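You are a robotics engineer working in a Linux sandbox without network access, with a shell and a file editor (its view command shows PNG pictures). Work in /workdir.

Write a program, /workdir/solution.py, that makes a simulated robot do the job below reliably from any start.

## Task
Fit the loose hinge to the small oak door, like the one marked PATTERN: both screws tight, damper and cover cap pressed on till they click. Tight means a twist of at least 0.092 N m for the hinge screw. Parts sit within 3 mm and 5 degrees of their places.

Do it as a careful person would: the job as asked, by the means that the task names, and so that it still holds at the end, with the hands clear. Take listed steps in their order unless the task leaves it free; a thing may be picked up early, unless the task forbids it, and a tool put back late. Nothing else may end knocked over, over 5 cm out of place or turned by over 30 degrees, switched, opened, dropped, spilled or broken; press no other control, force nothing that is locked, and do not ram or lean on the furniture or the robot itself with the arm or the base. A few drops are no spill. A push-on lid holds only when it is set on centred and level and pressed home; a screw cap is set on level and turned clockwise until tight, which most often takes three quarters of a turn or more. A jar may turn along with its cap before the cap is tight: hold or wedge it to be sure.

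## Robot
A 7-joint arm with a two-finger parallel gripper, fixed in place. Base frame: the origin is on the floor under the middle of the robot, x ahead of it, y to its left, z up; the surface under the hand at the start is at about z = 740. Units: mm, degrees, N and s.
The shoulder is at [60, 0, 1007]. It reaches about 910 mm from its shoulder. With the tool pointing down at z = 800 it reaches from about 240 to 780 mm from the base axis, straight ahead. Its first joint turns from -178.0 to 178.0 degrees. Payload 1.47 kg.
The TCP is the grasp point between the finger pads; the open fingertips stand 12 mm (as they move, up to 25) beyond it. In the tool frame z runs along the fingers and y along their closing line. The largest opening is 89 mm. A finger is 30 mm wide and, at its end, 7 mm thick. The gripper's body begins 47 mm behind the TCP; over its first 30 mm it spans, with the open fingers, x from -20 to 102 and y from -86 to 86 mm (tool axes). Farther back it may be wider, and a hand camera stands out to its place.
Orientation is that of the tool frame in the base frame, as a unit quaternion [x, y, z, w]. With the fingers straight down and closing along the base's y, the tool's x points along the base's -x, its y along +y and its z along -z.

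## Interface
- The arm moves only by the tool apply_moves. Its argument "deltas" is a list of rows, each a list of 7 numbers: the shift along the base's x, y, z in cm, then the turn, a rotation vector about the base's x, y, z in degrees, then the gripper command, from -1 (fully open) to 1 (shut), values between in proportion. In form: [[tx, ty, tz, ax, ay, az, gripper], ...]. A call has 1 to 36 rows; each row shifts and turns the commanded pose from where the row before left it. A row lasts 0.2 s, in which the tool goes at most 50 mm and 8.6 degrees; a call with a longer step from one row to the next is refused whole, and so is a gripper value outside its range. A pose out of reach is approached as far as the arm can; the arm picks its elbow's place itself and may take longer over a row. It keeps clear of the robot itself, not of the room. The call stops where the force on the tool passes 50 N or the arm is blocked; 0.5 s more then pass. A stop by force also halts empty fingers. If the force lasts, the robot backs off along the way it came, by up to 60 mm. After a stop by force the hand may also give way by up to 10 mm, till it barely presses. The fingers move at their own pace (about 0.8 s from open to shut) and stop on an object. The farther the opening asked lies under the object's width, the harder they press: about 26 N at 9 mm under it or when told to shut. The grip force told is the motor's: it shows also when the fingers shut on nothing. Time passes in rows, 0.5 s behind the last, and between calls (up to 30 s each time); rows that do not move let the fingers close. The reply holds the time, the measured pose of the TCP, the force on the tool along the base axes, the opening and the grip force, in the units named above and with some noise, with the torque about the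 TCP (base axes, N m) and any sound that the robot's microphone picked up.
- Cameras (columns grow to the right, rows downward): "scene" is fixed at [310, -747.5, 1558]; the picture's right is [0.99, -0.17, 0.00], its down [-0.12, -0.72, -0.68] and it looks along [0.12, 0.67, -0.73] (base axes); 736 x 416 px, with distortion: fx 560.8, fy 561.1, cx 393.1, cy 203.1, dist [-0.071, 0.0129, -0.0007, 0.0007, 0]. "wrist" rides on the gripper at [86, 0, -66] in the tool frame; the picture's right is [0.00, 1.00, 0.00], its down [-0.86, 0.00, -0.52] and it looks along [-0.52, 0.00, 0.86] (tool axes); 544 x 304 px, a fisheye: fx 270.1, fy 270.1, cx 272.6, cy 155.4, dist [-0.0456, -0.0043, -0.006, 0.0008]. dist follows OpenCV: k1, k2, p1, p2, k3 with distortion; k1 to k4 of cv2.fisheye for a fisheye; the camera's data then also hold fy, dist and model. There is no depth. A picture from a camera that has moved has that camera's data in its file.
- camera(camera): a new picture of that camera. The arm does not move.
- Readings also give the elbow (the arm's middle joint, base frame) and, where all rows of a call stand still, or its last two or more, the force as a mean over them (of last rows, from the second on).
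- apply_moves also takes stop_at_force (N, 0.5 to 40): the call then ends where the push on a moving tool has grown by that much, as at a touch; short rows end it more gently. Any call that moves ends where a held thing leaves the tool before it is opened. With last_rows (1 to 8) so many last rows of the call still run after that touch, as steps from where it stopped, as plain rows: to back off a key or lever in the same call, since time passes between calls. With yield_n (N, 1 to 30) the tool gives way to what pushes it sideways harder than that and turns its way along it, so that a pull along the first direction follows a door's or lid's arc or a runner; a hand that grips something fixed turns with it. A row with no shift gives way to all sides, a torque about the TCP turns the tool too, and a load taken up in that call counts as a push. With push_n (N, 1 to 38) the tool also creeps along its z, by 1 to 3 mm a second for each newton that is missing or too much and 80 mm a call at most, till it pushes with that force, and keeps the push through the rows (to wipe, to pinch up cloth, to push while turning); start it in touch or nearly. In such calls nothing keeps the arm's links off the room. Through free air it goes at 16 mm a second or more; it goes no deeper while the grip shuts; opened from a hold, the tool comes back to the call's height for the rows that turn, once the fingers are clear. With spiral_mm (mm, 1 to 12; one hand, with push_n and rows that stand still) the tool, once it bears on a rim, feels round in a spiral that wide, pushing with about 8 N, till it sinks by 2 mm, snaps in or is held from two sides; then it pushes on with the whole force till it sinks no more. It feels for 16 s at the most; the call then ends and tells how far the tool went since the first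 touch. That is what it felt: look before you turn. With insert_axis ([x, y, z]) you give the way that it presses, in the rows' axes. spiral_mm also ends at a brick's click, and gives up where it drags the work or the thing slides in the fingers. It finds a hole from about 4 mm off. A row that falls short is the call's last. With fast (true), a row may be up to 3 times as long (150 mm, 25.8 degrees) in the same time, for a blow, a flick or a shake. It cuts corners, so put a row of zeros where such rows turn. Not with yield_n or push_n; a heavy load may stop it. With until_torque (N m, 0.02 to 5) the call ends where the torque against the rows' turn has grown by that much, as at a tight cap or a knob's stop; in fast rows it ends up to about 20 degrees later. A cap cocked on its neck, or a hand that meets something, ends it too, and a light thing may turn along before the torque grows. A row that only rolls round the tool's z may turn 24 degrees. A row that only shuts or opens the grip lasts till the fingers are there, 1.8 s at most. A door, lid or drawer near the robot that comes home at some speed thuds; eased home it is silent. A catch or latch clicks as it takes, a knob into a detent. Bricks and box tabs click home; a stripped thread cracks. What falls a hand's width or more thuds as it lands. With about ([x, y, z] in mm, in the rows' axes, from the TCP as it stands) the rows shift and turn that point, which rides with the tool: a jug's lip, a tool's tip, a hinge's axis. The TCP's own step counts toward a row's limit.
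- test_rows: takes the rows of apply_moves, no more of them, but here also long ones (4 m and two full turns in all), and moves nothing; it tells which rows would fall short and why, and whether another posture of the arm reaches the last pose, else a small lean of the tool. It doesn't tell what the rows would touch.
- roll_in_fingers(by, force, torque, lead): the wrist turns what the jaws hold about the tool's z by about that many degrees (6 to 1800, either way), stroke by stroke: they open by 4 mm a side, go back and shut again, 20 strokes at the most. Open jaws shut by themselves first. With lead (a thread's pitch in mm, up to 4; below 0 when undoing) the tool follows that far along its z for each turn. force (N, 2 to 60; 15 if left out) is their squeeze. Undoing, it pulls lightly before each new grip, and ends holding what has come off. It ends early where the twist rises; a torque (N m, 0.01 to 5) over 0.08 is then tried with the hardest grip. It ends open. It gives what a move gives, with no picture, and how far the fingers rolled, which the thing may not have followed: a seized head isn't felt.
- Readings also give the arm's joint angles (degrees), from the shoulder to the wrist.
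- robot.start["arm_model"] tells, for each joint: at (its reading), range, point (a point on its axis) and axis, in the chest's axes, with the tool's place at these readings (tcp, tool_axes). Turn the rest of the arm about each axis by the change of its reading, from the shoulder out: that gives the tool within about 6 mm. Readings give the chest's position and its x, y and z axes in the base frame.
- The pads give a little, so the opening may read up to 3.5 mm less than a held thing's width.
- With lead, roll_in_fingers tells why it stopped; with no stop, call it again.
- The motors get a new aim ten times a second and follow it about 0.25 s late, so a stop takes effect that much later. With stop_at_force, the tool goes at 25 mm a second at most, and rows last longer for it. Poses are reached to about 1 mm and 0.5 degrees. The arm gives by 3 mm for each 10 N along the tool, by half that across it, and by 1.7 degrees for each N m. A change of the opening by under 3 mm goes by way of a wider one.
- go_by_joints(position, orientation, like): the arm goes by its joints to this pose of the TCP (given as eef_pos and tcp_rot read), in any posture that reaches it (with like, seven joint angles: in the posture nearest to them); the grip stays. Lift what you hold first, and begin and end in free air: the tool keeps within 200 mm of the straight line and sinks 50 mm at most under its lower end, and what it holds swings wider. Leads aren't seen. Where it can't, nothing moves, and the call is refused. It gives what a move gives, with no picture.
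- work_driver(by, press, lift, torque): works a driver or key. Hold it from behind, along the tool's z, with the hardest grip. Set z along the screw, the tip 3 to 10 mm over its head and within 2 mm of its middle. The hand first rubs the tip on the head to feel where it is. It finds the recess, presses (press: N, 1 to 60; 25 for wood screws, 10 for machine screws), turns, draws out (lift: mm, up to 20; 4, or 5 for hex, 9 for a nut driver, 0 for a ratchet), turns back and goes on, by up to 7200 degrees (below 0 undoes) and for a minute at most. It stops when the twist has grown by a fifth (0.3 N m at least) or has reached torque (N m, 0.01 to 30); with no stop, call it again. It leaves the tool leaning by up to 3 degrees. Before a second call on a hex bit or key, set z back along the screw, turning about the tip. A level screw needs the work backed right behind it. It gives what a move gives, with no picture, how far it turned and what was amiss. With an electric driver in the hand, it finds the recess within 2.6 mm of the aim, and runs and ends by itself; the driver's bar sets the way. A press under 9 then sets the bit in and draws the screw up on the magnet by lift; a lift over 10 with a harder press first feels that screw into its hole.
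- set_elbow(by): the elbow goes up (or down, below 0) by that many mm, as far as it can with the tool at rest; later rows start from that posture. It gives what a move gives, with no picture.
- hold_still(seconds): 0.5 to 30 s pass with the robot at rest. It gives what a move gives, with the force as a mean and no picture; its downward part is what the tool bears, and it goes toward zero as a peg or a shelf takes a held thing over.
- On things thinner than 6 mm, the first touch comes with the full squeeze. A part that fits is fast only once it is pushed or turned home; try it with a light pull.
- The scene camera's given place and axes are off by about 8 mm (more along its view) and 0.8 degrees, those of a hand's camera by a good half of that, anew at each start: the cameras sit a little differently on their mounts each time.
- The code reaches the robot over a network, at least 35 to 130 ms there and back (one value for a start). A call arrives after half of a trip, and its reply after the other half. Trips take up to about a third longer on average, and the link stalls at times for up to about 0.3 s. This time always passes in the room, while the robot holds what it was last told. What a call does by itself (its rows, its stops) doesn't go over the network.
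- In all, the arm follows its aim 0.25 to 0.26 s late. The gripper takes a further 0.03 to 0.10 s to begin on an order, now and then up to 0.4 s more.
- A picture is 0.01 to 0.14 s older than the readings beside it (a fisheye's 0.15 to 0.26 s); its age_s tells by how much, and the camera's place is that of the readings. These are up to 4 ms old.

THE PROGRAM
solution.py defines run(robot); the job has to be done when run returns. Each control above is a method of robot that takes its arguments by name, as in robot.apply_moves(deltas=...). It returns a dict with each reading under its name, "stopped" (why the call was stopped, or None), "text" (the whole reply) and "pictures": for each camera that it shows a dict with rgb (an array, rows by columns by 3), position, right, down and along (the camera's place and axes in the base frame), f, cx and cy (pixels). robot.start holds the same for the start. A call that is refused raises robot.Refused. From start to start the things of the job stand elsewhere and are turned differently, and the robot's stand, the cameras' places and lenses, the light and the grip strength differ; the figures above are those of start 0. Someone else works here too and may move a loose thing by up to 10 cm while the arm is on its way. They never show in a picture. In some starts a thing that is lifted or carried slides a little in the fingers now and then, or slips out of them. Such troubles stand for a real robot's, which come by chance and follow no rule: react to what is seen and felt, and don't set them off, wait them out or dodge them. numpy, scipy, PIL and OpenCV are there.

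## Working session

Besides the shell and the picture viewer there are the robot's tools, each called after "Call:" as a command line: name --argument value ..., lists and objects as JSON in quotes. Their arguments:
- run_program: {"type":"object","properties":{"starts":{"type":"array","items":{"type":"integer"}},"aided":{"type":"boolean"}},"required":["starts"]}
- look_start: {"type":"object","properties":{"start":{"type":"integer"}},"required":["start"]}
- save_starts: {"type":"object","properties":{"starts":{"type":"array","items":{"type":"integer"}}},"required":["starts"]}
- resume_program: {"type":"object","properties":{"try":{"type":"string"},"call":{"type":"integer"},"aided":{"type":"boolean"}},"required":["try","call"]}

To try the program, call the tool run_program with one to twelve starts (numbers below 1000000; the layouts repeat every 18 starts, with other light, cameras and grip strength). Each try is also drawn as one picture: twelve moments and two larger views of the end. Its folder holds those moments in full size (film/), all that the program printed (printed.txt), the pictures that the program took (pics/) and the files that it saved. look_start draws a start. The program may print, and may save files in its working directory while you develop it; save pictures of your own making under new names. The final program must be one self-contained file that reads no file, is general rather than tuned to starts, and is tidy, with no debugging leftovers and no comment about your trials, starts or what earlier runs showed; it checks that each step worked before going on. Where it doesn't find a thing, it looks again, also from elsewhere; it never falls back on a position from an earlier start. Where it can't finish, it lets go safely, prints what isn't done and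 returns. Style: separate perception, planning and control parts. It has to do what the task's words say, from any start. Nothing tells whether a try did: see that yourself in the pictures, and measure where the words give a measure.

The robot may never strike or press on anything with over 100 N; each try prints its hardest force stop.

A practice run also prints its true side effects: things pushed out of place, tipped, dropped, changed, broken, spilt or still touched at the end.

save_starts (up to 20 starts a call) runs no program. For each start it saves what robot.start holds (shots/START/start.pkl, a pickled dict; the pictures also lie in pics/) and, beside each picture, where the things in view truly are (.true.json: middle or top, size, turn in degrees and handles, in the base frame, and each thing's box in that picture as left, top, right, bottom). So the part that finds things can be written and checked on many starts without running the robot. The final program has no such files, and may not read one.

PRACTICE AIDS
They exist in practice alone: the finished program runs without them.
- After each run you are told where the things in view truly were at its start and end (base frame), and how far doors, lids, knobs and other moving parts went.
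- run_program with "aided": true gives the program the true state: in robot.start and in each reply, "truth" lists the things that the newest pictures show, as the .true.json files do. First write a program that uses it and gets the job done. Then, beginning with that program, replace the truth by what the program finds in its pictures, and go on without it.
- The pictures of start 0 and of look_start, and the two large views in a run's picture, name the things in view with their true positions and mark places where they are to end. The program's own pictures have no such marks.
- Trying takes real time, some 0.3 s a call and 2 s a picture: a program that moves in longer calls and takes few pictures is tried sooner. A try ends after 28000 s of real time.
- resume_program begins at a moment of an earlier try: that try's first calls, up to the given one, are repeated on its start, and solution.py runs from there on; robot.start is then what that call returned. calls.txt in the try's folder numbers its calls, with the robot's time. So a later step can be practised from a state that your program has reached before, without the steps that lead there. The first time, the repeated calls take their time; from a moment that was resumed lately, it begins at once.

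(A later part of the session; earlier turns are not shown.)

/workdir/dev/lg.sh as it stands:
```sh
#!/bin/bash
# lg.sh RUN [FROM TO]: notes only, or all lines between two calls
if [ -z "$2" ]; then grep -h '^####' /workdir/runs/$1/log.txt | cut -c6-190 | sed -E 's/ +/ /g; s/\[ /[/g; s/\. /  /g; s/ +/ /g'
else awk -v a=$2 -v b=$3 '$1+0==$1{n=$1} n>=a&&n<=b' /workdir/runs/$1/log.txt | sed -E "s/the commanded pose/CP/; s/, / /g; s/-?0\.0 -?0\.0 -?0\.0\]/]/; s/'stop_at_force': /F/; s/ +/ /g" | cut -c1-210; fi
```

```bash
cd /workdir; dev/lg.sh 065_start139 60 180 | cut -c1-260
```

```text
61 88.6 go_by 1 [0 0 0 0 0 0] -> [48.6 281.8 165.4] hd -42 F [-0.4 0.1 0.6] Mz 0.01 gap 88.9 q [-7 24 -1 96 14 56 26] 
62 89.4 apply 1 [0.0 0.0 0.0 ] -> [48.7 282.4 165.9] hd -41 F [0.3 -0.27 0.21] Mz 0.01 gap 88.9 q [-7 24 -1 96 14 56 26] 
64 90.7 go_by 1 [0 0 0 0 0 0] -> [38.6 343.0 179.2] hd 2 F [0.4 0.0 -0.6] Mz 0.0 gap 88.9 q [-1 15 3 110 -1 42 1] 
65 91.5 apply 1 [0.0 0.0 0.0 ] -> [38.3 343.7 178.4] hd 2 F [0.04 -0.14 -0.06] Mz 0.02 gap 88.9 q [-1 16 3 110 -1 42 1] 
#### [66] cands hinge 1.25 [ 27. 343. 14.] 0.82 [ 11. -82. 18.] 0.50 [-15. 220. 65.]
67 96.0 go_by 1 [0 0 0 0 0 0] -> [79.6 345.2 155.1] hd 2 F [0.2 0.7 0.3] Mz -0.02 gap 88.9 q [2 38 0 74 0 73 0] 
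68 96.7 apply 1 [0.0 0.0 0.0 ] -> [79.6 345.2 155.2] hd 2 F [0.19 -0.08 -0.04] Mz 0.0 gap 88.9 q [2 38 0 74 0 72 0] 
70 98.2 go_by 1 [0 0 0 0 0 0] -> [44.4 289.3 153.8] hd -41 F [0.3 0.4 0.2] Mz -0.01 gap 88.9 q [-8 24 1 99 14 54 26] 
71 99.0 apply 1 [0.0 0.0 0.0 ] -> [44.4 289.4 153.3] hd -41 F [-0.27 0.28 -0.28] Mz 0.0 gap 88.9 q [-8 24 1 99 14 54 26] 
73 100.5 go_by 1 [0 0 0 0 0 0] -> [55.9 344.7 231.3] hd 2 F [0.9 -0.9 -0.1] Mz 0.0 gap 88.9 q [2 16 0 100 0 51 0] 
74 101.2 apply 1 [0.0 0.0 0.0 ] -> [55.9 344.6 231.3] hd 2 F [0.18 0.18 -0.11] Mz 0.02 gap 88.9 q [2 16 0 100 0 51 0] 
#### [75] examine hinge at [ 27. 343. 14.] 1.09 [ 59.2 -12.4 -32.4] mid [ 27.6 343.1 15.6] true [ 26.4 342.2 15.3] yaw -38 tilt 36
76 104.3 go_by 1 [0 0 0 0 0 0] -> [27.2 -37.9 98.2] hd -28 F [0.0 -0.3 -0.5] Mz -0.01 gap 88.9 q [-21 44 -4 81 -36 53 26] 
77 105.1 apply 1 [0.0 0.0 0.0 ] -> [28.2 -37.1 98.5] hd -28 F [-0.13 0.01 0.26] Mz -0.03 gap 88.9 q [-21 44 -4 81 -36 53 26] 
79 106.3 apply 2 [0.0 0.0 75.0 ] -> [28.3 -36.9 173.6] hd -28 F [-0.1 -0.2 0.4] Mz -0.05 gap 88.9 q [-21 38 -4 78 -34 60 21] 
80 108.4 go_by 1 [0 0 0 0 0 0] -> [-26.5 -111.9 174.2] hd -45 F [-0.4 1.0 0.6] Mz 0.02 gap 88.9 q [-52 38 4 78 34 60 -20] 
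81 109.5 apply 2 [0.0 0.0 -75.0 ] -> [-26.0 -111.6 98.7] hd -45 F [0.6 0.7 -0.3] Mz 0.0 gap 88.9 q [-52 44 5 81 36 53 -26] 
82 110.3 apply 1 [0.0 0.0 0.0 ] -> [-26.1 -111.3 98.4] hd -45 F [-0.3 -0.25 0.13] Mz 0.01 gap 88.9 q [-52 44 5 81 36 53 -26] 
84 111.3 apply 1 [0.0 0.0 25.0 ] -> [-27.8 -112.5 122.8] hd -45 F [0.6 -0.2 0.5] Mz -0.01 gap 88.9 q [-52 42 4 80 36 55 -24] 
85 112.9 go_by 1 [0 0 0 0 0 0] -> [-21.1 -57.9 123.5] hd -36 F [0.4 -0.1 -0.6] Mz -0.04 gap 88.9 q [-36 26 0 114 0 9 0] 
86 113.7 apply 1 [0.0 0.0 -20.3 ] -> [-21.1 -57.4 103.2] hd -36 F [0.8 0.1 0.3] Mz -0.03 gap 88.9 q [-36 28 0 114 1 6 0] 
87 114.4 apply 1 [0.0 0.0 0.0 ] -> [-21.3 -57.4 103.3] hd -36 F [0.08 0.14 -0.03] Mz 0.01 gap 88.9 q [-36 28 0 114 1 6 0] 
#### [88] examine hinge at [ 11. -82. 18.] none true [ 26.4 342.2 15.3] yaw -38 tilt 36
89 117.5 go_by 1 [0 0 0 0 0 0] -> [91.9 126.7 226.3] hd 0 F [0.1 -0.6 0.0] Mz -0.01 gap 88.9 q [-11 39 0 64 -17 75 -8] 
90 118.2 apply 1 [0.0 0.0 0.0 ] -> [91.8 126.4 226.3] hd 0 F [0.02 -0.05 0.02] Mz 0.0 gap 88.9 q [-12 39 0 64 -17 75 -8] 
92 119.6 go_by 1 [0 0 0 0 0 0] -> [45.9 -13.8 227.2] hd -48 F [1.1 0.9 -0.1] Mz 0.02 gap 88.9 q [-34 50 0 44 12 86 13] 
93 120.4 apply 1 [0.0 0.0 0.0 ] -> [45.3 -14.3 228.0] hd -48 F [-0.13 -0.21 -0.04] Mz 0.01 gap 88.9 q [-34 50 1 45 12 86 13] 
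95 122.7 go_by 1 [0 0 0 0 0 0] -> [-8.5 97.8 244.6] hd -44 F [-0.4 -0.2 -0.9] Mz -0.01 gap 88.9 q [-19 4 -2 120 -25 29 43] 
96 123.4 apply 1 [0.0 0.0 0.0 ] -> [-8.3 97.4 244.5] hd -44 F [0.29 0.19 -0.2] Mz 0.01 gap 88.9 q [-19 4 -2 120 -25 29 43] 
98 125.0 go_by 1 [0 0 0 0 0 0] -> [-232.8 -106.3 213.7] hd -76 F [-1.0 0.4 0.4] Mz 0.02 gap 88.9 q [-34 -2 -19 133 -32 24 49] 
99 125.8 apply 1 [0.0 0.0 0.0 ] -> [-231.1 -106.2 214.0] hd -75 F [0.06 0.02 -0.1] Mz -0.04 gap 88.9 q [-34 -2 -18 132 -32 24 50] 
101 127.5 go_by 1 [0 0 0 0 0 0] -> [-244.5 147.1 214.9] hd -53 F [0.3 -0.7 -0.5] Mz 0.01 gap 88.9 q [-26 -43 0 166 -26 32 47] 
102 128.3 apply 1 [0.0 0.0 0.0 ] -> [-244.9 147.2 213.9] hd -53 F [-0.26 0.25 -0.17] Mz 0.01 gap 88.9 q [-26 -43 0 166 -26 32 46] 
104 130.1 go_by 1 [0 0 0 0 0 0] -> [-259.0 365.6 213.6] hd -14 F [1.1 1.1 0.4] Mz -0.02 gap 88.9 q [18 -64 -1 174 -24 45 46] 
105 130.9 apply 1 [0.0 0.0 0.0 ] -> [-258.8 365.6 213.9] hd -15 F [0.0 -0.23 -0.01] Mz 0.0 gap 88.9 q [18 -64 -1 174 -24 45 46] 
107 133.1 go_by 1 [0 0 0 0 0 0] -> [-48.7 385.3 213.6] hd -15 F [0.3 -0.1 -0.2] Mz -0.01 gap 88.9 q [8 -8 0 139 -31 23 49] 
108 133.8 apply 1 [0.0 0.0 0.0 ] -> [-49.1 385.4 213.5] hd -15 F [-0.05 0.02 -0.25] Mz 0.02 gap 88.9 q [8 -8 0 139 -31 23 49] 
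110 135.7 go_by 1 [0 0 0 0 0 0] -> [152.0 357.7 213.5] hd -18 F [0.1 0.7 0.2] Mz 0.04 gap 88.9 q [5 27 0 93 -22 33 39] 
111 136.4 apply 1 [0.0 0.0 0.0 ] -> [151.9 358.2 214.3] hd -18 F [0.27 -0.32 -0.06] Mz -0.02 gap 88.9 q [5 27 -1 94 -22 32 39] 
113 137.8 go_by 1 [0 0 0 0 0 0] -> [158.6 109.2 214.5] hd -38 F [0.9 -0.5 0.2] Mz 0.03 gap 88.9 q [-13 35 -3 82 -17 36 35] 
114 138.6 apply 1 [0.0 0.0 0.0 ] -> [158.0 109.9 213.8] hd -38 F [0.11 -0.09 0.0] Mz -0.03 gap 88.9 q [-13 35 -3 82 -17 35 35] 
116 140.1 go_by 1 [0 0 0 0 0 0] -> [36.9 -112.2 274.8] hd -58 F [0.3 -0.6 -0.6] Mz 0.02 gap 88.9 q [-32 31 -3 79 -15 43 32] 
117 140.8 apply 1 [0.0 0.0 0.0 ] -> [38.7 -110.6 273.8] hd -58 F [0.22 0.06 -0.5] Mz 0.01 gap 88.9 q [-32 31 -3 78 -15 43 32] 
#### [118] cands hinge 0.48 [ 8. -217. 0.] 0.27 [ 54. 363. 6.]
119 150.5 go_by 1 [0 0 0 0 0 0] -> [-17.7 -200.5 189.6] hd 80 F [-0.2 0.1 0.4] Mz 0.01 gap 88.9 q [-48 50 2 54 9 62 -131] 
120 152.4 apply 3 [0.0 0.0 -100.0 ] -> [-17.7 -203.6 90.4] hd 80 F [0.1 -0.2 -0.1] Mz 0.03 gap 88.9 q [-49 55 2 61 10 50 -133] 
121 153.9 apply 1 [0.0 0.0 0.0 ] -> [-17.7 -203.6 89.0] hd 80 F [-0.1 0.05 -0.17] Mz 0.03 gap 88.9 q [-49 55 2 61 10 50 -133] 
123 154.9 apply 2 [0.0 0.0 69.8 ] -> [-17.9 -201.5 157.2] hd 80 F [-0.6 -0.3 -0.1] Mz 0.0 gap 88.9 q [-49 51 2 58 9 58 -131] 
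124 158.8 go_by 1 [0 0 0 0 0 0] -> [-34.2 -217.3 159.0] hd -92 F [0.2 -0.6 -0.6] Mz 0.01 gap 88.9 q [-51 44 1 73 23 43 28] 
125 159.8 apply 2 [0.0 0.0 -75.0 ] -> [-35.1 -218.4 84.3] hd -92 F [-0.4 -0.1 0.2] Mz 0.04 gap 88.9 q [-51 50 2 75 25 35 24] 
126 160.5 apply 1 [0.0 0.0 0.0 ] -> [-35.4 -217.5 84.4] hd -92 F [-0.04 0.11 0.09] Mz -0.02 gap 88.9 q [-51 50 2 75 25 35 24] 
128 163.2 go_by 1 [0 0 0 0 0 0] -> [-31.4 -214.0 85.2] hd -5 F [0.0 -0.2 -1.3] Mz -0.02 gap 88.9 q [-54 51 6 74 30 38 -69] 
129 163.9 apply 1 [0.0 0.0 0.0 ] -> [-31.3 -213.9 85.3] hd -5 F [-0.14 -0.11 -0.18] Mz -0.01 gap 88.9 q [-54 51 6 74 30 38 -69] 
#### [130] examine hinge at [ 8. -217. 0.] 0.73 [ 6.5 -24.6 -32.1] mid [ 11.5 -222.7 1.1] true [ 26.4 342.2 15.3] yaw -38 tilt 36
131 166.2 apply 4 [0.0 0.0 150.0 ] -> [-30.8 -214.2 234.9] hd -5 F [-0.6 -0.3 -0.4] Mz 0.03 gap 88.9 q [-54 42 2 65 26 54 -59] 
132 169.4 go_by 1 [0 0 0 0 0 0] -> [53.6 268.0 235.5] hd -78 F [0.0 0.4 -0.6] Mz 0.0 gap 88.9 q [-6 22 -2 88 7 66 68] 
133 170.9 apply 1 [0.0 0.0 -32.3 ] -> [52.0 267.5 205.7] hd -78 F [0.4 -1.1 0.3] Mz 0.01 gap 88.9 q [-6 23 -2 92 8 62 67] 
134 172.4 apply 1 [0.0 0.0 0.0 ] -> [52.2 267.3 204.6] hd -78 F [-0.14 0.07 0.07] Mz 0.03 gap 88.9 q [-6 23 -2 92 8 62 67] 
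136 174.1 go_by 1 [0 0 0 0 0 0] -> [96.9 274.8 202.4] hd -40 F [1.3 -0.3 0.7] Mz -0.01 gap 88.9 q [-9 33 1 76 12 68 27] 
137 174.8 apply 1 [0.0 0.0 0.0 ] -> [96.1 275.7 202.1] hd -40 F [0.3 -0.13 0.26] Mz -0.01 gap 88.9 q [-9 33 1 77 12 67 27] 
139 177.2 go_by 1 [0 0 0 0 0 0] -> [14.7 361.1 91.5] hd 4 F [-0.3 0.2 0.2] Mz 0.0 gap 88.9 q [3 18 0 134 -3 -4 2] 
140 177.9 apply 1 [0.0 0.0 0.0 ] -> [15.0 361.3 91.5] hd 4 F [-0.03 -0.17 -0.23] Mz -0.04 gap 88.9 q [3 18 0 134 -3 -3 2] 
#### [141] examine hinge at [ 55. 363. 6.] 1.28 [ 59.8 -12.6 -33.4] mid [ 27.1 343. 15.6] true [ 26.4 342.2 15.3] yaw -38 tilt 36
#### [141] grip hinge (array([-42. 0. 37. 0. 0. -0.]) 18 16 12)
142 181.1 apply 1 [0.0 0.0 0.0 ] -> [15.0 361.3 91.5] hd 4 F [0.05 -0.1 0.07] Mz -0.03 gap 33.6 q [3 18 0 134 -3 -3 2] 
143 183.9 go_by 1 [0 0 0 0 0 0] -> [-7.5 352.2 67.7] hd 56 F [-0.1 -0.1 0.0] Mz -0.03 gap 33.6 q [23 23 -27 123 -109 -3 55] 
144 184.7 apply 1 [0.0 0.0 0.0 ] -> [-7.6 352.2 67.7] hd 56 F [-0.1 -0.17 -0.61] Mz 0.03 gap 33.6 q [23 23 -27 123 -109 -3 55] 
#### [145] shows hinge True 1.19 mid [ 27.1 343. 15.6] true [ 26.4 342.2 15.3] yaw -38 tilt 36
146 186.9 apply 8 [13.4 -10.7 -27.0 ] {F6} -> [6.1 341.4 40.5] hd 56 F [0.6 0.4 -0.3] Mz -0.04 gap 33.6 q [11 28 -16 118 -121 -1 65] 
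147 188.1 apply 1 [0.0 0.0 0.0 ] -> [6.3 340.9 40.8] hd 56 F [-0.08 0.07 0.06] Mz 0.04 gap 18.4 q [13 28 -17 118 -119 -1 64] 
148 189.3 apply 3 [0.0 0.0 12.0 ] -> [5.8 341.7 52.4] hd 56 F [0.2 -0.3 -0.9] Mz 0.03 gap 18.4 q [17 26 -22 119 -114 -3 59] 
149 190.6 apply 2 [0.0 0.0 50.0 ] -> [7.9 341.6 102.6] hd 56 F [-1.0 0.1 -0.7] Mz 0.03 gap 18.4 q [49 34 -61 117 -107 -22 62] 
#### [149] REFUSED go_by_joints it found no way there; nothing moved
150 193.8 apply 14 [-48.1 -341.5 -0.0 25.7 15.7 -59.4] -> [-18.5 24.4 103.4] hd 7 F [-0.3 -0.1 -1.4] Mz 0.01 gap 18.4 q [-13 83 -94 29 -100 -87 130] ['out of reach approached as far as the arm can: row 12 (row 
#### While trying to seat the hinge: the arm did not get there (out of reach).
151 195.0 apply 3 [0.0 0.0 0.0 ] -> [-18.4 24.5 103.4] hd 7 F [0.09 -0.13 -0.82] Mz -0.01 gap 18.4 q [-13 83 -94 30 -100 -87 130] 
152 196.1 apply 2 [0.0 0.0 15.0 ] -> [-19.5 24.8 118.0] hd 7 F [0.7 0.4 -0.8] Mz -0.02 gap 18.4 q [-12 84 -102 31 -92 -90 128] 
#### [152] REFUSED go_by_joints it found no way there; nothing moved
153 200.8 apply 35 [-164.1 7.4 -40.5 27.7 22.8 57.3] -> [-57.9 -342.5 334.2] hd 30 F [0.2 -0.1 -0.8] Mz 0.02 gap 18.4 q [-34 73 -97 34 -86 -34 77] ['out of reach approached as far as the arm can: row 17 (row 17
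#### While trying to seat the hinge: the arm did not get there (out of reach).
154 201.9 apply 3 [0.0 0.0 0.0 ] -> [-58.0 -342.3 333.9] hd 30 F [0.1 -0.19 -1.0] Mz -0.01 gap 18.4 q [-34 73 -97 34 -87 -34 78] 
155 202.7 apply 2 [0.0 0.0 15.0 ] -> [-58.0 -342.1 335.8] hd 30 F [-0.3 0.4 -0.3] Mz 0.03 gap 18.4 q [-35 72 -97 33 -87 -35 78] ['out of reach approached as far as the arm can: row 1 (row 1: the arm is stretche
#### While trying to seat the hinge: the arm did not get there (out of reach).
156 203.9 apply 3 [0.0 0.0 0.0 ] -> [-57.9 -342.0 335.6] hd 30 F [-0.09 0.07 -0.7] Mz -0.01 gap 18.4 q [-35 72 -97 33 -87 -34 78] 
157 204.6 apply 2 [0.0 0.0 15.0 ] -> [-58.8 -342.2 337.3] hd 30 F [0.1 0.4 -1.1] Mz 0.0 gap 18.4 q [-35 72 -97 32 -88 -35 79] ['out of reach approached as far as the arm can: row 1 (row 1: the arm is stretched;
#### While trying to seat the hinge: the arm did not get there (out of reach).
158 205.8 apply 3 [0.0 0.0 0.0 ] -> [-58.7 -342.2 337.4] hd 30 F [0.0 -0.03 -0.83] Mz 0.01 gap 18.4 q [-35 72 -97 32 -88 -35 79] 
159 206.6 apply 2 [0.0 0.0 15.0 ] -> [-59.0 -341.9 339.2] hd 30 F [-0.2 0.9 -0.9] Mz 0.01 gap 18.4 q [-35 72 -97 31 -88 -35 80] ['out of reach approached as far as the arm can: row 1 (row 1: the arm is stretche
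#### While trying to seat the hinge: the arm did not get there (out of reach).
160 207.7 apply 3 [0.0 0.0 0.0 ] -> [-59.0 -341.9 339.1] hd 30 F [0.06 0.07 -0.91] Mz -0.02 gap 18.4 q [-35 72 -97 31 -88 -35 80] 
161 208.5 apply 2 [0.0 0.0 15.0 ] -> [-59.7 -340.9 341.1] hd 30 F [-0.7 -0.6 -0.9] Mz 0.0 gap 18.4 q [-35 72 -96 32 -89 -35 78] ['out of reach approached as far as the arm can: row 1 (row 1: the arm is stretche
#### While trying to seat the hinge: the arm did not get there (out of reach).
162 209.6 apply 3 [0.0 0.0 0.0 ] -> [-59.7 -340.9 340.8] hd 30 F [-0.05 -0.05 -0.73] Mz 0.01 gap 18.4 q [-35 72 -96 32 -89 -35 78] 
163 210.4 apply 2 [0.0 0.0 15.0 ] -> [-59.9 -340.7 343.3] hd 30 F [0.2 0.2 -0.6] Mz 0.02 gap 18.4 q [-35 71 -96 32 -89 -35 79] ['out of reach approached as far as the arm can: row 1 (row 1: the arm is stretched
#### While trying to seat the hinge: the arm did not get there (out of reach).
164 211.5 apply 3 [0.0 0.0 0.0 ] -> [-59.9 -340.7 343.2] hd 30 F [0.29 -0.01 -0.77] Mz 0.02 gap 18.4 q [-35 71 -96 32 -89 -35 79] 
165 212.3 apply 2 [0.0 0.0 15.0 ] -> [-60.0 -340.1 345.6] hd 30 F [0.3 1.2 -0.5] Mz 0.01 gap 18.4 q [-35 71 -96 31 -90 -35 80] ['out of reach approached as far as the arm can: row 1 (row 1: the arm is stretched
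#### While trying to seat the hinge: the arm did not get there (out of reach).
166 213.4 apply 3 [0.0 0.0 0.0 ] -> [-60.0 -340.2 345.4] hd 30 F [-0.03 0.05 -0.9] Mz 0.0 gap 18.4 q [-35 71 -96 31 -90 -35 80] 
167 214.2 apply 2 [0.0 0.0 15.0 ] -> [-61.6 -340.0 348.1] hd 30 F [-0.1 0.1 -1.3] Mz 0.0 gap 18.4 q [-35 71 -96 31 -90 -35 80] ['out of reach approached as far as the arm can: row 1 (row 1: the arm is stretched
#### While trying to seat the hinge: the arm did not get there (out of reach).
168 215.3 apply 3 [0.0 0.0 0.0 ] -> [-61.4 -339.9 347.8] hd 30 F [0.04 -0.03 -0.89] Mz -0.01 gap 18.4 q [-35 71 -96 31 -90 -35 80] 
169 216.1 apply 2 [0.0 0.0 15.0 ] -> [-62.4 -339.2 350.9] hd 30 F [-0.5 -0.4 -0.2] Mz -0.01 gap 18.4 q [-35 71 -96 32 -89 -35 78] ['out of reach approached as far as the arm can: row 1 (row 1: the arm is stretc
#### While trying to seat the hinge: the arm did not get there (out of reach).
170 217.3 apply 3 [0.0 0.0 0.0 ] -> [-62.0 -338.9 351.0] hd 30 F [0.14 -0.14 -0.72] Mz 0.01 gap 18.4 q [-35 71 -96 32 -89 -35 78] 
171 218.1 apply 2 [0.0 0.0 15.0 ] -> [-62.4 -338.8 351.7] hd 30 F [0.1 -0.2 -0.3] Mz -0.01 gap 18.4 q [-35 70 -96 32 -89 -35 78] ['out of reach approached as far as the arm can: row 1 (row 1: the arm is stretch
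#### While trying to seat the hinge: the arm did not get there (out of reach).
172 219.2 apply 3 [0.0 0.0 0.0 ] -> [-62.2 -338.7 351.7] hd 30 F [0.09 -0.07 -0.32] Mz 0.02 gap 18.4 q [-35 70 -96 32 -89 -35 78] 
173 220.0 apply 2 [0.0 0.0 15.0 ] -> [-62.6 -338.8 353.5] hd 30 F [0.0 -0.4 -0.6] Mz 0.02 gap 18.4 q [-35 70 -96 32 -90 -36 79] ['out of reach approached as far as the arm can: row 1 (row 1: the arm is stretche
#### While trying to seat the hinge: the arm did not get there (out of reach).
174 221.1 apply 3 [0.0 0.0 0.0 ] -> [-62.4 -338.8 353.4] hd 30 F [0.2 0.0 -0.84] Mz -0.02 gap 18.4 q [-35 70 -96 32 -90 -36 79] 
175 221.9 apply 2 [0.0 0.0 15.0 ] -> [-63.7 -338.1 356.6] hd 30 F [-1.1 -0.7 -1.1] Mz -0.01 gap 18.4 q [-35 70 -96 31 -90 -36 79] ['out of reach approached as far as the arm can: row 1 (row 1: the arm is stretc
#### While trying to seat the hinge: the arm did not get there (out of reach).
176 223.1 apply 3 [0.0 0.0 0.0 ] -> [-63.7 -338.2 356.4] hd 30 F [-0.15 -0.12 -0.9] Mz 0.0 gap 18.4 q [-35 70 -96 31 -90 -36 79] 
177 223.8 apply 2 [0.0 0.0 15.0 ] -> [-64.3 -338.0 358.0] hd 30 F [0.0 0.5 -0.1] Mz -0.01 gap 18.4 q [-35 70 -96 31 -90 -36 79] ['out of reach approached as far as the arm can: row 1 (row 1: the arm is stretche
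#### While trying to seat the hinge: the arm did not get there (out of reach).
178 225.0 apply 3 [0.0 0.0 0.0 ] -> [-64.2 -338.0 357.7] hd 30 F [0.08 -0.18 -0.73] Mz -0.01 gap 18.4 q [-35 70 -96 31 -90 -36 79] 
179 225.8 apply 2 [0.0 0.0 15.0 ] -> [-65.1 -338.0 359.6] hd 30 F [-0.6 -0.2 -0.9] Mz 0.02 gap 18.4 q [-35 70 -96 32 -89 -36 78] ['out of reach approached as far as the arm can: row 1 (row 1: the arm is stretch
#### While trying to seat the hinge: the arm did not get there (out of reach).
#### [179] == withdraw clock 225.8 real 396
180 227.0 apply 3 [0.0 0.0 0.0 ] -> [-64.8 -337.7 359.4] hd 30 F [-0.19 -0.06 -0.7] Mz -0.01 gap 18.4 q [-35 70 -96 32 -89 -36 78] 
```

```bash
cd /workdir; cat src/30_kin.py src/40_arm.py
```

```text
# ======================================================================================================================
# Planning
# ======================================================================================================================

class Kinematics:
    """Elbow-up postures of the arm, from the joint axes that the robot reports."""

    def __init__(self, start):
        model, chest = start["arm_model"], np.array(start["chest position"])
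        self.home = np.array(model["at"])
        self.limits = np.array(model["range"]) + [6, -6]
        self.points = np.array(model["point"]) + chest
        self.axes = unit(np.array(model["axis"]))
        self.tool = pose(np.array(model["tcp"]) + chest, rot(rotvec(np.array(model["tool_axes"]).T)))
        self.shoulder = self.points[0]

    def azimuth(self, position):
        return bearing(np.asarray(position) - self.shoulder)

    def radius(self, position):
        return norm((position - self.shoulder)[..., :2])

    def easier(self, position):
        """The level direction in which a place gets easier to reach."""
        return rot(self.azimuth(position) * Z) @ X * np.sign(480 - self.radius(position))

    def forward(self, angles):
        """For each posture, the tool's pose and a point on and the direction of each joint's axis."""
        frames, points, axes = np.tile(np.eye(4), (len(angles), 1, 1)), [], []
        for point, axis, change in zip(self.points, self.axes, (angles - self.home).T):
            points.append(frames[:, :3, :3] @ point + frames[:, :3, 3])
            axes.append(frames[:, :3, :3] @ axis)
            frames[:, :3, :3] = frames[:, :3, :3] @ rot(change[:, None] * axis)
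            frames[:, :3, 3] = points[-1] - frames[:, :3, :3] @ point
        return frames @ self.tool, np.stack(points, 1), np.stack(axes, 1)

    def forearm(self, angles):
        """For each posture, points on the underside of the wrist and forearm."""
        points = self.forward(angles)[1]
        underside = np.vstack([circle(Z, 60, 30)[0] - 35 * Z, circle(Z, 28, 30)[0][::2] - 65 * Z])
        return (np.linspace(points[:, 4], points[:, 3], 8, axis=1)[:, :5, None] + underside).reshape(len(angles), -1, 3)

    def solve(self, tools, like=None):
        """Joint angles for each tool pose, and whether they reach it."""
        tools = np.asarray(tools)
        angles = np.full((len(tools), 7), (0, 20, 0, 100, 0, 60, 0) if like is None else like, float)
        if like is None:
            angles[:, 0] = self.azimuth(tools[:, :3, 3] - 200 * tools[:, :3, 2])
            angles[:, 6] = wrap(angles[:, 0] - heading_of(tools))
        freedom, unsolved = np.array([1, 1, 0.4, 1, 1, 1, 1]), np.ones(len(tools), bool)
        for _ in range(50):
            now, points, axes = self.forward(angles[unsolved])
            error = np.c_[(tools[unsolved, :3, 3] - now[:, :3, 3]) / 300,
                          np.radians(rotvec(tools[unsolved, :3, :3] @ now[:, :3, :3].transpose(0, 2, 1)))]
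            jacobian = np.concatenate([np.cross(axes, now[:, None, :3, 3] - points) / 300, axes], 2) * freedom[:, None]
            pull = np.linalg.solve(jacobian.transpose(0, 2, 1) @ jacobian + 2e-3 * np.eye(6), error[..., None])
            step = np.degrees(jacobian @ pull)[..., 0] * freedom
            step /= np.maximum(1, np.abs(step).max(1, keepdims=True) / 20)
            angles[unsolved] = np.clip(angles[unsolved] + step, *self.limits.T)
            unsolved[unsolved] = np.abs(error).max(1) > 1e-3
            if not unsolved.any():
                break
        stretch = norm(self.forward(angles)[1][:, 4] - self.shoulder)
        full = norm(self.points[3] - self.shoulder) + norm(self.points[4] - self.points[3])
        return angles, ~unsolved & (stretch < full - 6)

    def twisted(self, angles, tool):
        """Whether the arm holds the tool in another posture than the one that is planned with."""
        return np.abs(self.solve([tool])[0][0] - angles).max() > 110

    def within_reach(self, tool):
        """The pose, drawn in or pushed out as far as the arm needs."""
        tools = np.array([pose(way * self.easier(tool[:3, 3])) @ tool for way in range(0, 200, 6)])
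        return tools[self.solve(tools)[1].argmax()]


# ======================================================================================================================
# Control
# ======================================================================================================================

class Arm:
    """Moves the hand, and keeps track of the pose and the opening that it was last told."""

    def __init__(self, robot):
        self.robot, self.reading, self.camera = robot, robot.start, Camera()
        self.aim, self.opening, self.holding, self.clicks = self.tool, FULL_GAP, False, 0

    @property
    def tool(self):
        return pose(self.reading["eef_pos"], Rotation.from_quat(self.reading["tcp_rot"]).as_matrix())

    @property
    def gap(self):
        return self.reading["finger_gap"]

    @property
    def empty(self):
        """Whether the fingers have shut on nothing."""
        return self.gap < 1.5

    @property
    def angles(self):
        return self.reading["joint angles"]

    @property
    def load(self):
        """The upward force on the hand."""
        return self.reading.get("mean force", self.reading["wrist_force"])[2]

    def _take(self, reply, poses, guarded=False):
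        """Take in the reply to a move through the poses; True where it went to its end."""
        self.reading, stopped = reply, reply["stopped"]
        self.clicks += any(sound in reply.get("heard", "") for sound in ("snap", "click"))
        lost = "left the tool" in (stopped or "") or (self.holding and self.empty)
        self.holding = self.opening == 0 and not self.empty
        if not (stopped or lost or "out of reach" in reply["text"]):
            self.aim = poses[-1]
            return True
        tool = self.tool
        passed = [self.aim] + [step for pair in zip([self.aim, *poses], poses) for step in between(*pair, 6)]
        nearest = min(passed, key=lambda step: distance(step, tool) + 40 * np.linalg.norm((step - tool)[:3, :3]))
        self.aim = nearest if "the row's line" in (stopped or "") else tool
        if lost:
            raise Slip("it slipped out of the fingers")
        if not (stopped and guarded):
            raise Trouble(f"the arm did not get there ({stopped or 'out of reach'})")
        return False

    def move(self, *path, step=45, swing=8.4, rest=0, **guard):
        """Follow a path of poses and finger openings, in rows of at most step mm and swing degrees, then rest some rows.

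        Returns False where the guard ended the move early.
        """
        states = [(self.aim, self.opening)]
        for goal in path:
            tool, opening = states[-1]
            if np.isscalar(goal):
                states.append((tool, goal))
            else:
                count = max(distance(tool, goal) / step, norm(rotvec(goal[:3, :3] @ tool[:3, :3].T)) / swing)
                states += [(passed, opening) for passed in between(tool, goal, int(np.ceil(count - 1e-3)))]
        states += states[-1:] * rest
        for at in range(1, len(states), 36):
            tools, openings = zip(*states[at:at + 36])
            rows = [[*((last - first)[:3, 3] / 10).tolist(), *rotvec(last[:3, :3] @ first[:3, :3].T).tolist(),
                     float(np.clip(1 - 2 * opening / FULL_GAP, -1, 1))]
                    for first, last, opening in zip([self.aim, *tools], tools, openings)]
            self.opening = openings[-1]
            if not self._take(self.robot.apply_moves(deltas=rows, **guard), tools, bool(guard)):
                return False
        return True

    def swing(self, path, posture):
        """Go to the path's start, and on to its end by the joints, or along the path where that is refused."""
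        self.move(path[0])
        try:
            self._take(self.robot.go_by_joints(position=path[-1][:3, 3].tolist(), like=posture.tolist(),
                                               orientation=Rotation.from_matrix(path[-1][:3, :3]).as_quat().tolist()), path)
        except self.robot.Refused:
            self.move(*path[::3], path[-1])

    def lift(self, height, **options):
        return self.move(shift(z=height) @ self.aim, **options)

    def touch(self, depth, force=4):
        """Go down slowly by at most depth; True at a touch.

        Each stop shifts the commanded pose a little, unannounced; so the aim is first drawn towards the measured pose.
        """
        start, self.aim = self.aim, between(self.aim, self.tool, 2)[0]
        return not self.move(shift(z=-1) @ start, shift(z=-depth) @ start, step=max(0.6, depth / 28), stop_at_force=force)

    def grip(self, opening):
        if opening != self.opening:
            self.move(opening)

    def look(self):
        self.move(self.aim, rest=1)
        return View(self.robot.camera(camera="wrist")["pictures"]["wrist"], self.camera, self.reading["eef_pos"], self.gap)

    def overview(self):
        return View(self.robot.camera(camera="scene")["pictures"]["scene"], Camera())
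```

```bash
cd /workdir; cat src/41_worker.py
```

```text
SURVEY_SPOTS = [(x, y, 25) for x, y in ((-190, -170), (-190, 90), (-190, 330), (20, 350), (220, 320), (220, 60), (90, -170))]
SEARCH = np.array([pose(0.6 * count ** 0.5 * rot(137.5 * count * Z) @ X) for count in (0, *range(24))])   # an even spiral


class Worker:
    """Looks for things, picks them up, carries them and puts them down."""

    def __init__(self, robot):
        self.arm, self.kinematics = Arm(robot), Kinematics(robot.start)
        self.scene = self.held = self.hold = self.first_hold = self.held_width = None
        self.failed_picks, self.drags, self.troubles_in_hand = [], [], 0
        self.twists = itertools.cycle((20, 7, 33, 13, 27, 0))   # so that each new search looks from other sides

    def planner(self, without=None):
        return Planner(self.kinematics, self.scene.terrain(without or self.held))

    def travel(self, tool):
        """Go to a pose. A held thing goes slowly and low where the arm allows it, and comes down feeling its way."""
        arm, planner = self.arm, self.planner()
        points, path = hand_points(round(arm.gap)), []
        if self.held:
            points = np.vstack([points, apply(inverse(self.hold), self.held.shape.cloud(8))])
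            path = planner.carriage(arm.angles, arm.aim, tool, points)
            arm.move(*path, step=21)
        if not path or self.kinematics.twisted(arm.angles, arm.aim):
            if not (route := planner.route(arm.angles, arm.aim, tool, points)):
                raise Trouble("there is no clear way for the arm")
            arm.swing(*route)
        arm.move(tool, **{"step": 5, "stop_at_force": 6} if self.held else {})

    def look_at(self, point, reach, count, twist=0):
        views = []
        for tool in self.planner().views(point, reach, count, twist):
            self.travel(tool)
            self.arm.grip(FULL_GAP)
            views.append(self.arm.look())
        return views

    def survey(self, twist=0):
        spots = apply(self.scene.jig, SURVEY_SPOTS) + 2 * twist * rot(25 * twist * Z) @ X
        return [view for spot in spots for view in self.look_at(spot, 290, 1, twist)]

    def get_bearings(self):
        """Find the jig, calibrate the hand's camera on it, and see roughly where the parts are."""
        views = []
        for attempt in range(4):
            self.scene = Scene(guess_jig([self.arm.overview(), *views])[attempt % 2])
            self.arm.camera.mount = CAMERA_MOUNT
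            views = self.look_at(apply(self.scene.jig, (20, 70, 45)), 340, 4, 10 * attempt)
            jig, score = find_jig(views) if views else (None, 0)
            if score > 0.7:
                break
        else:
            raise Trouble("the door in its jig was not found")
        self.scene = Scene(jig)
        views += self.survey()
        self.arm.camera.tint = table_tint(views, jig)
        close = self.look_at(apply(jig, (-10, 20, 33)), 170, 3)
        self.scene = Scene(calibrate(jig, views + close, (3, 2, 1.5, 1, 1))[0])
        for thing in self.scene.parts:
            thing.frame = next((frame for _, frame in self.scene.candidates(thing, views, 3)), None)

    def leads(self, thing):
        """Frames at which to look for the thing: where it was last seen, round about there, then all over the table."""
        if thing.frame is not None:
            yield thing.frame
            around = self.look_at(thing.middle, 260, 4)
            yield from (frame for _, frame in self.scene.candidates(thing, around, 5)[:2])
        for twist in itertools.islice(self.twists, 2):
            views = self.look_at(apply(self.scene.jig, (20, 70, 45)), 300, 3, twist) + self.survey(twist)
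            yield from (frame for _, frame in self.scene.candidates(thing, views, 8)[:4])

    def locate(self, thing):
        """Measure in close views where the thing is, and what lies round it."""
        best = (0, None, None)
        for lead in self.leads(thing):
            point = apply(lead, thing.shape.middle)
            views = self.look_at(point, 150 + thing.shape.size / 3, 3)
            best = max([best, *((*found, views) for found in self.scene.candidates(thing, views, 3, point))], key=score_of)
            if best[0] > thing.sure:
                break
        if best[0] < 0.75 * thing.sure:
            self.scene.misses.clear()
            raise Trouble(f"the {thing.shape.name} was not found")
        _, thing.frame, views = best
        thing.fell = False
        self.scene.note_clutter(views, thing.middle)

    def choose(self, thing, grips, suits):
        """The best grip that has not failed there yet, that the arm can get to and whose hold suits what follows; or None."""
        def usable(grip):
            tool, points = thing.frame @ grip.hold, hand_points(grip.width + grip.spare)
            failed = any(distance(tool, other) < 2.5 and np.abs((tool * other)[:3, :3].sum(0)).min() > 0.99
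                         for other in self.failed_picks)
            return not failed and suits(grip.hold) and planner.route(arm.angles, arm.aim, backed_off(tool, grip.hover), points)

        arm, planner = self.arm, self.planner()
        return next(filter(usable, self.planner(thing).grips(thing, grips)), None)

    def close_in(self, thing, hover):
        """Go to the hover pose, and make sure that the thing is still below."""
        self.travel(hover)
        views, frame = best_views([self.arm.look()], thing.middle, self.scene.terrain(thing)), thing.frame
        if views and not shows(views, thing.shape, frame):
            self.locate(thing)
            if distance(thing.frame, frame) > 3:
                raise Trouble(f"the {thing.shape.name} is no longer where it was")
            self.travel(hover)

    def pick(self, thing, grip, exact=True):
        arm, tool = self.arm, thing.frame @ grip.hold
        arm.grip(grip.width + grip.spare)
        self.close_in(thing, backed_off(tool, grip.hover))
        arm.grip(grip.width + grip.spare)
        self.failed_picks.append(tool)
        grazing = self.scene.terrain(thing).clearance([tool], hand_points(grip.width), 0)[0] < (1 if exact else 3)
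        if arm.move(shift(z=3 * grazing) @ tool, step=4, stop_at_force=6) and grazing:
            arm.touch(6, 3)
        if distance(arm.tool, tool) > 4:
            raise Trouble(f"the fingers did not get down to the {thing.shape.name}")
        arm.grip(0)
        if arm.empty:
            self.scene.misses.append(thing.middle)
        if arm.empty or (exact and abs(arm.gap - grip.width) > 2):
            raise Trouble(f"the fingers did not get hold of the {thing.shape.name}")
        self.failed_picks.clear()
        self.held, self.hold, self.held_width = thing, lined_up(inverse(thing.frame) @ arm.tool, thing.shape), grip.width
        self.first_hold, self.troubles_in_hand = self.hold, 0
        arm.lift(12, step=4)

    def drag(self, thing):
        """Draw a thing out of a tight place with the shut fingertips; False where they cannot get at it."""
        failed_ways = [way for middle, way in self.drags if norm(middle - thing.middle) < 1.5]
        arm, path = self.arm, self.planner(thing).dragging(thing, failed_ways)
        if path is None or (thing is self.scene.driver and thing.upright):
            return False
        self.drags.append((thing.middle, (path[1] - path[0])[:3, 3]))
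        arm.grip(0)
        self.travel(shift(z=HOVER) @ path[0])
        if not arm.move(shift(z=5) @ path[0], step=4, stop_at_force=6):
            raise Trouble(f"the fingers did not get down to the {thing.shape.name}")
        arm.touch(9)
        pressed = shift(z=arm.tool[2, 3] - path[0][2, 3] - 1.2)
        arm.move(pressed @ path[0])
        arm.move(pressed @ path[1], step=3, stop_at_force=10)
        thing.frame = pose((arm.tool - pressed @ path[0])[:3, 3] / 2) @ thing.frame
        arm.lift(HOVER)
        self.failed_picks.clear()
        return True

    def rearrange(self, thing):
        """Move a thing to where it can be taken well, and turn it as far towards upright as one grip allows."""
        def can_be_put_down(hold):
            return grips is TOPPLING_GRIPS or planner.parking(thing, lined_up(hold, thing.shape)) is not None

        planner = self.planner(thing)
        if len(self.failed_picks) > 1 and self.drag(thing):
            return
        for grips in makeshift_grips(thing):
            if grip := self.choose(thing, grips, can_be_put_down):
                self.pick(thing, grip, exact=False)
                return self.park()
        self.failed_picks.clear()
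        if not self.drag(thing):
            raise Trouble(f"the {thing.shape.name} cannot be gripped where it is")

    def fetch(self, thing, suits):
        """Pick a located thing up with a hold that suits what is to follow; where none can be had, move it first."""
        for _ in range(6):
            if len(self.failed_picks) < 3 and (grip := self.choose(thing, working_grips(thing), suits)):
                return self.pick(thing, grip)
            self.rearrange(thing)
            self.locate(thing)
        raise Trouble(f"the {thing.shape.name} does not come to lie well")

    def draw_out(self):
        """Lift the screwdriver from its stand, and feel sideways that its tip is free; if not, let it down again."""
        top = shift(z=DRIVER_HOVER - 12) @ self.arm.aim
        self.arm.move(top, step=21)
        if not self.arm.move(top @ shift(y=14), step=3, stop_at_force=3):
            self.arm.move(top)
            self.arm.touch(DRIVER_HOVER + 4, 5)
            self.release(18, DRIVER_HOVER)
            raise Trouble("the screwdriver slid back into its stand")

    @property
    def held_frame(self):
        return self.arm.tool @ inverse(self.hold)

    def lower(self, frame, start, force):
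        """Lower the held thing from start mm over a frame until it bears; returns how far above the frame it stopped."""
        arm, goal = self.arm, frame @ self.hold
        arm.lift(max(0, goal[2, 3] + start - arm.aim[2, 3]))
        if arm.move(shift(z=start) @ goal, step=5, stop_at_force=6):
            arm.touch(start + 3 + force / 3, force)
        return arm.tool[2, 3] - goal[2, 3]

    def release(self, spare=10, hover=HOVER):
        self.held.frame, self.held = self.held_frame, None
        self.arm.grip(self.arm.gap + spare)
        self.arm.move(backed_off(self.arm.aim, hover), step=12)

    def measure_hold(self, frame):
        """Find out anew how the held thing sits in the fingers, by a look and a touch on bare ground."""
        proving, floor = self.planner().proving(self.held.shape, frame, self.hold)
        self.travel(shift(z=25) @ proving @ self.hold)
        view = self.arm.look()
        if not any(self.arm.touch(55, 3) for _ in range(2)):
            raise Trouble(f"the {self.held.shape.name} has slid too far in the fingers")
        self.hold = fit_hold(self.held.shape, self.first_hold, view, (view.tool - self.arm.tool)[2, 3], floor)
        self.arm.lift(10)
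        if not self.planner().free([shift(z=1) @ frame @ self.hold], self.held_width, 0)[0]:
            raise Trouble(f"the {self.held.shape.name} has slid too far in the fingers")

    def approaches(self, frame, hover):
        """Bring the held thing over a frame and yield places to try round it, measuring the hold anew now and then."""
        self.travel(shift(z=hover) @ frame @ self.hold)
        view = self.arm.look()
        if abs(self.arm.gap - self.held_width) > 2.5:
            raise Trouble(f"the {self.held.shape.name} is no longer held properly")
        if shows([view], self.held.shape, self.held_frame):
            yield from frame @ SEARCH[:5]
        for count in (12, len(SEARCH)):
            self.measure_hold(frame)
            self.travel(shift(z=hover) @ frame @ self.hold)
            yield from frame @ SEARCH[:count]
            along_pads, farthest = unit(np.cross(self.arm.aim[:3, 1], Z)), self.held.shape.size / 14
            yield from (pose(side * way * along_pads) @ frame for way in np.arange(3, farthest, 1.5) for side in (1, -1))
        raise Trouble(f"the {self.held.shape.name} does not go into place")

    def insert(self, frame, start, force, slack):
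        """Lower the held thing into a frame, until it bears within slack of it."""
        for place in self.approaches(frame, start + 8):
            if abs(self.lower(place, start, force)) < slack:
                return

    def park(self):
        """Put the held thing down: the screwdriver into its stand, a part on free table, upright if the hold allows."""
        frame = self.planner().parking(self.held, self.hold) if self.troubles_in_hand < 3 else None
        if frame is None:
            self.travel(self.planner().laying(self.held, self.hold))
            self.arm.touch(80)
            self.release()
        elif self.held is self.scene.driver:
            self.insert(frame, 60, 5, 20)
            self.release(18, DRIVER_HOVER)
        else:
            self.travel(shift(z=12) @ frame @ self.hold)
            if self.lower(frame, 6, 3) < -3:
                self.arm.touch(HOVER)
            self.release()

    def recover(self):
        """After a Trouble, get the hand empty and clear."""
        arm = self.arm
        with suppress(Trouble):
            arm.move(rest=3)
        if self.held and arm.empty:
            self.scene.note_fall(self.held, self.held_frame)
            self.held = None
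        if not self.held:
            arm.grip(min(arm.gap + 8, FULL_GAP))
        arm.move(self.kinematics.within_reach(shift(z=15) @ arm.aim), step=8)
        if self.held:
            self.troubles_in_hand += 1
            self.park()

    def withdraw(self, home):
        self.recover()
        self.travel(home)
        self.arm.grip(FULL_GAP)
```

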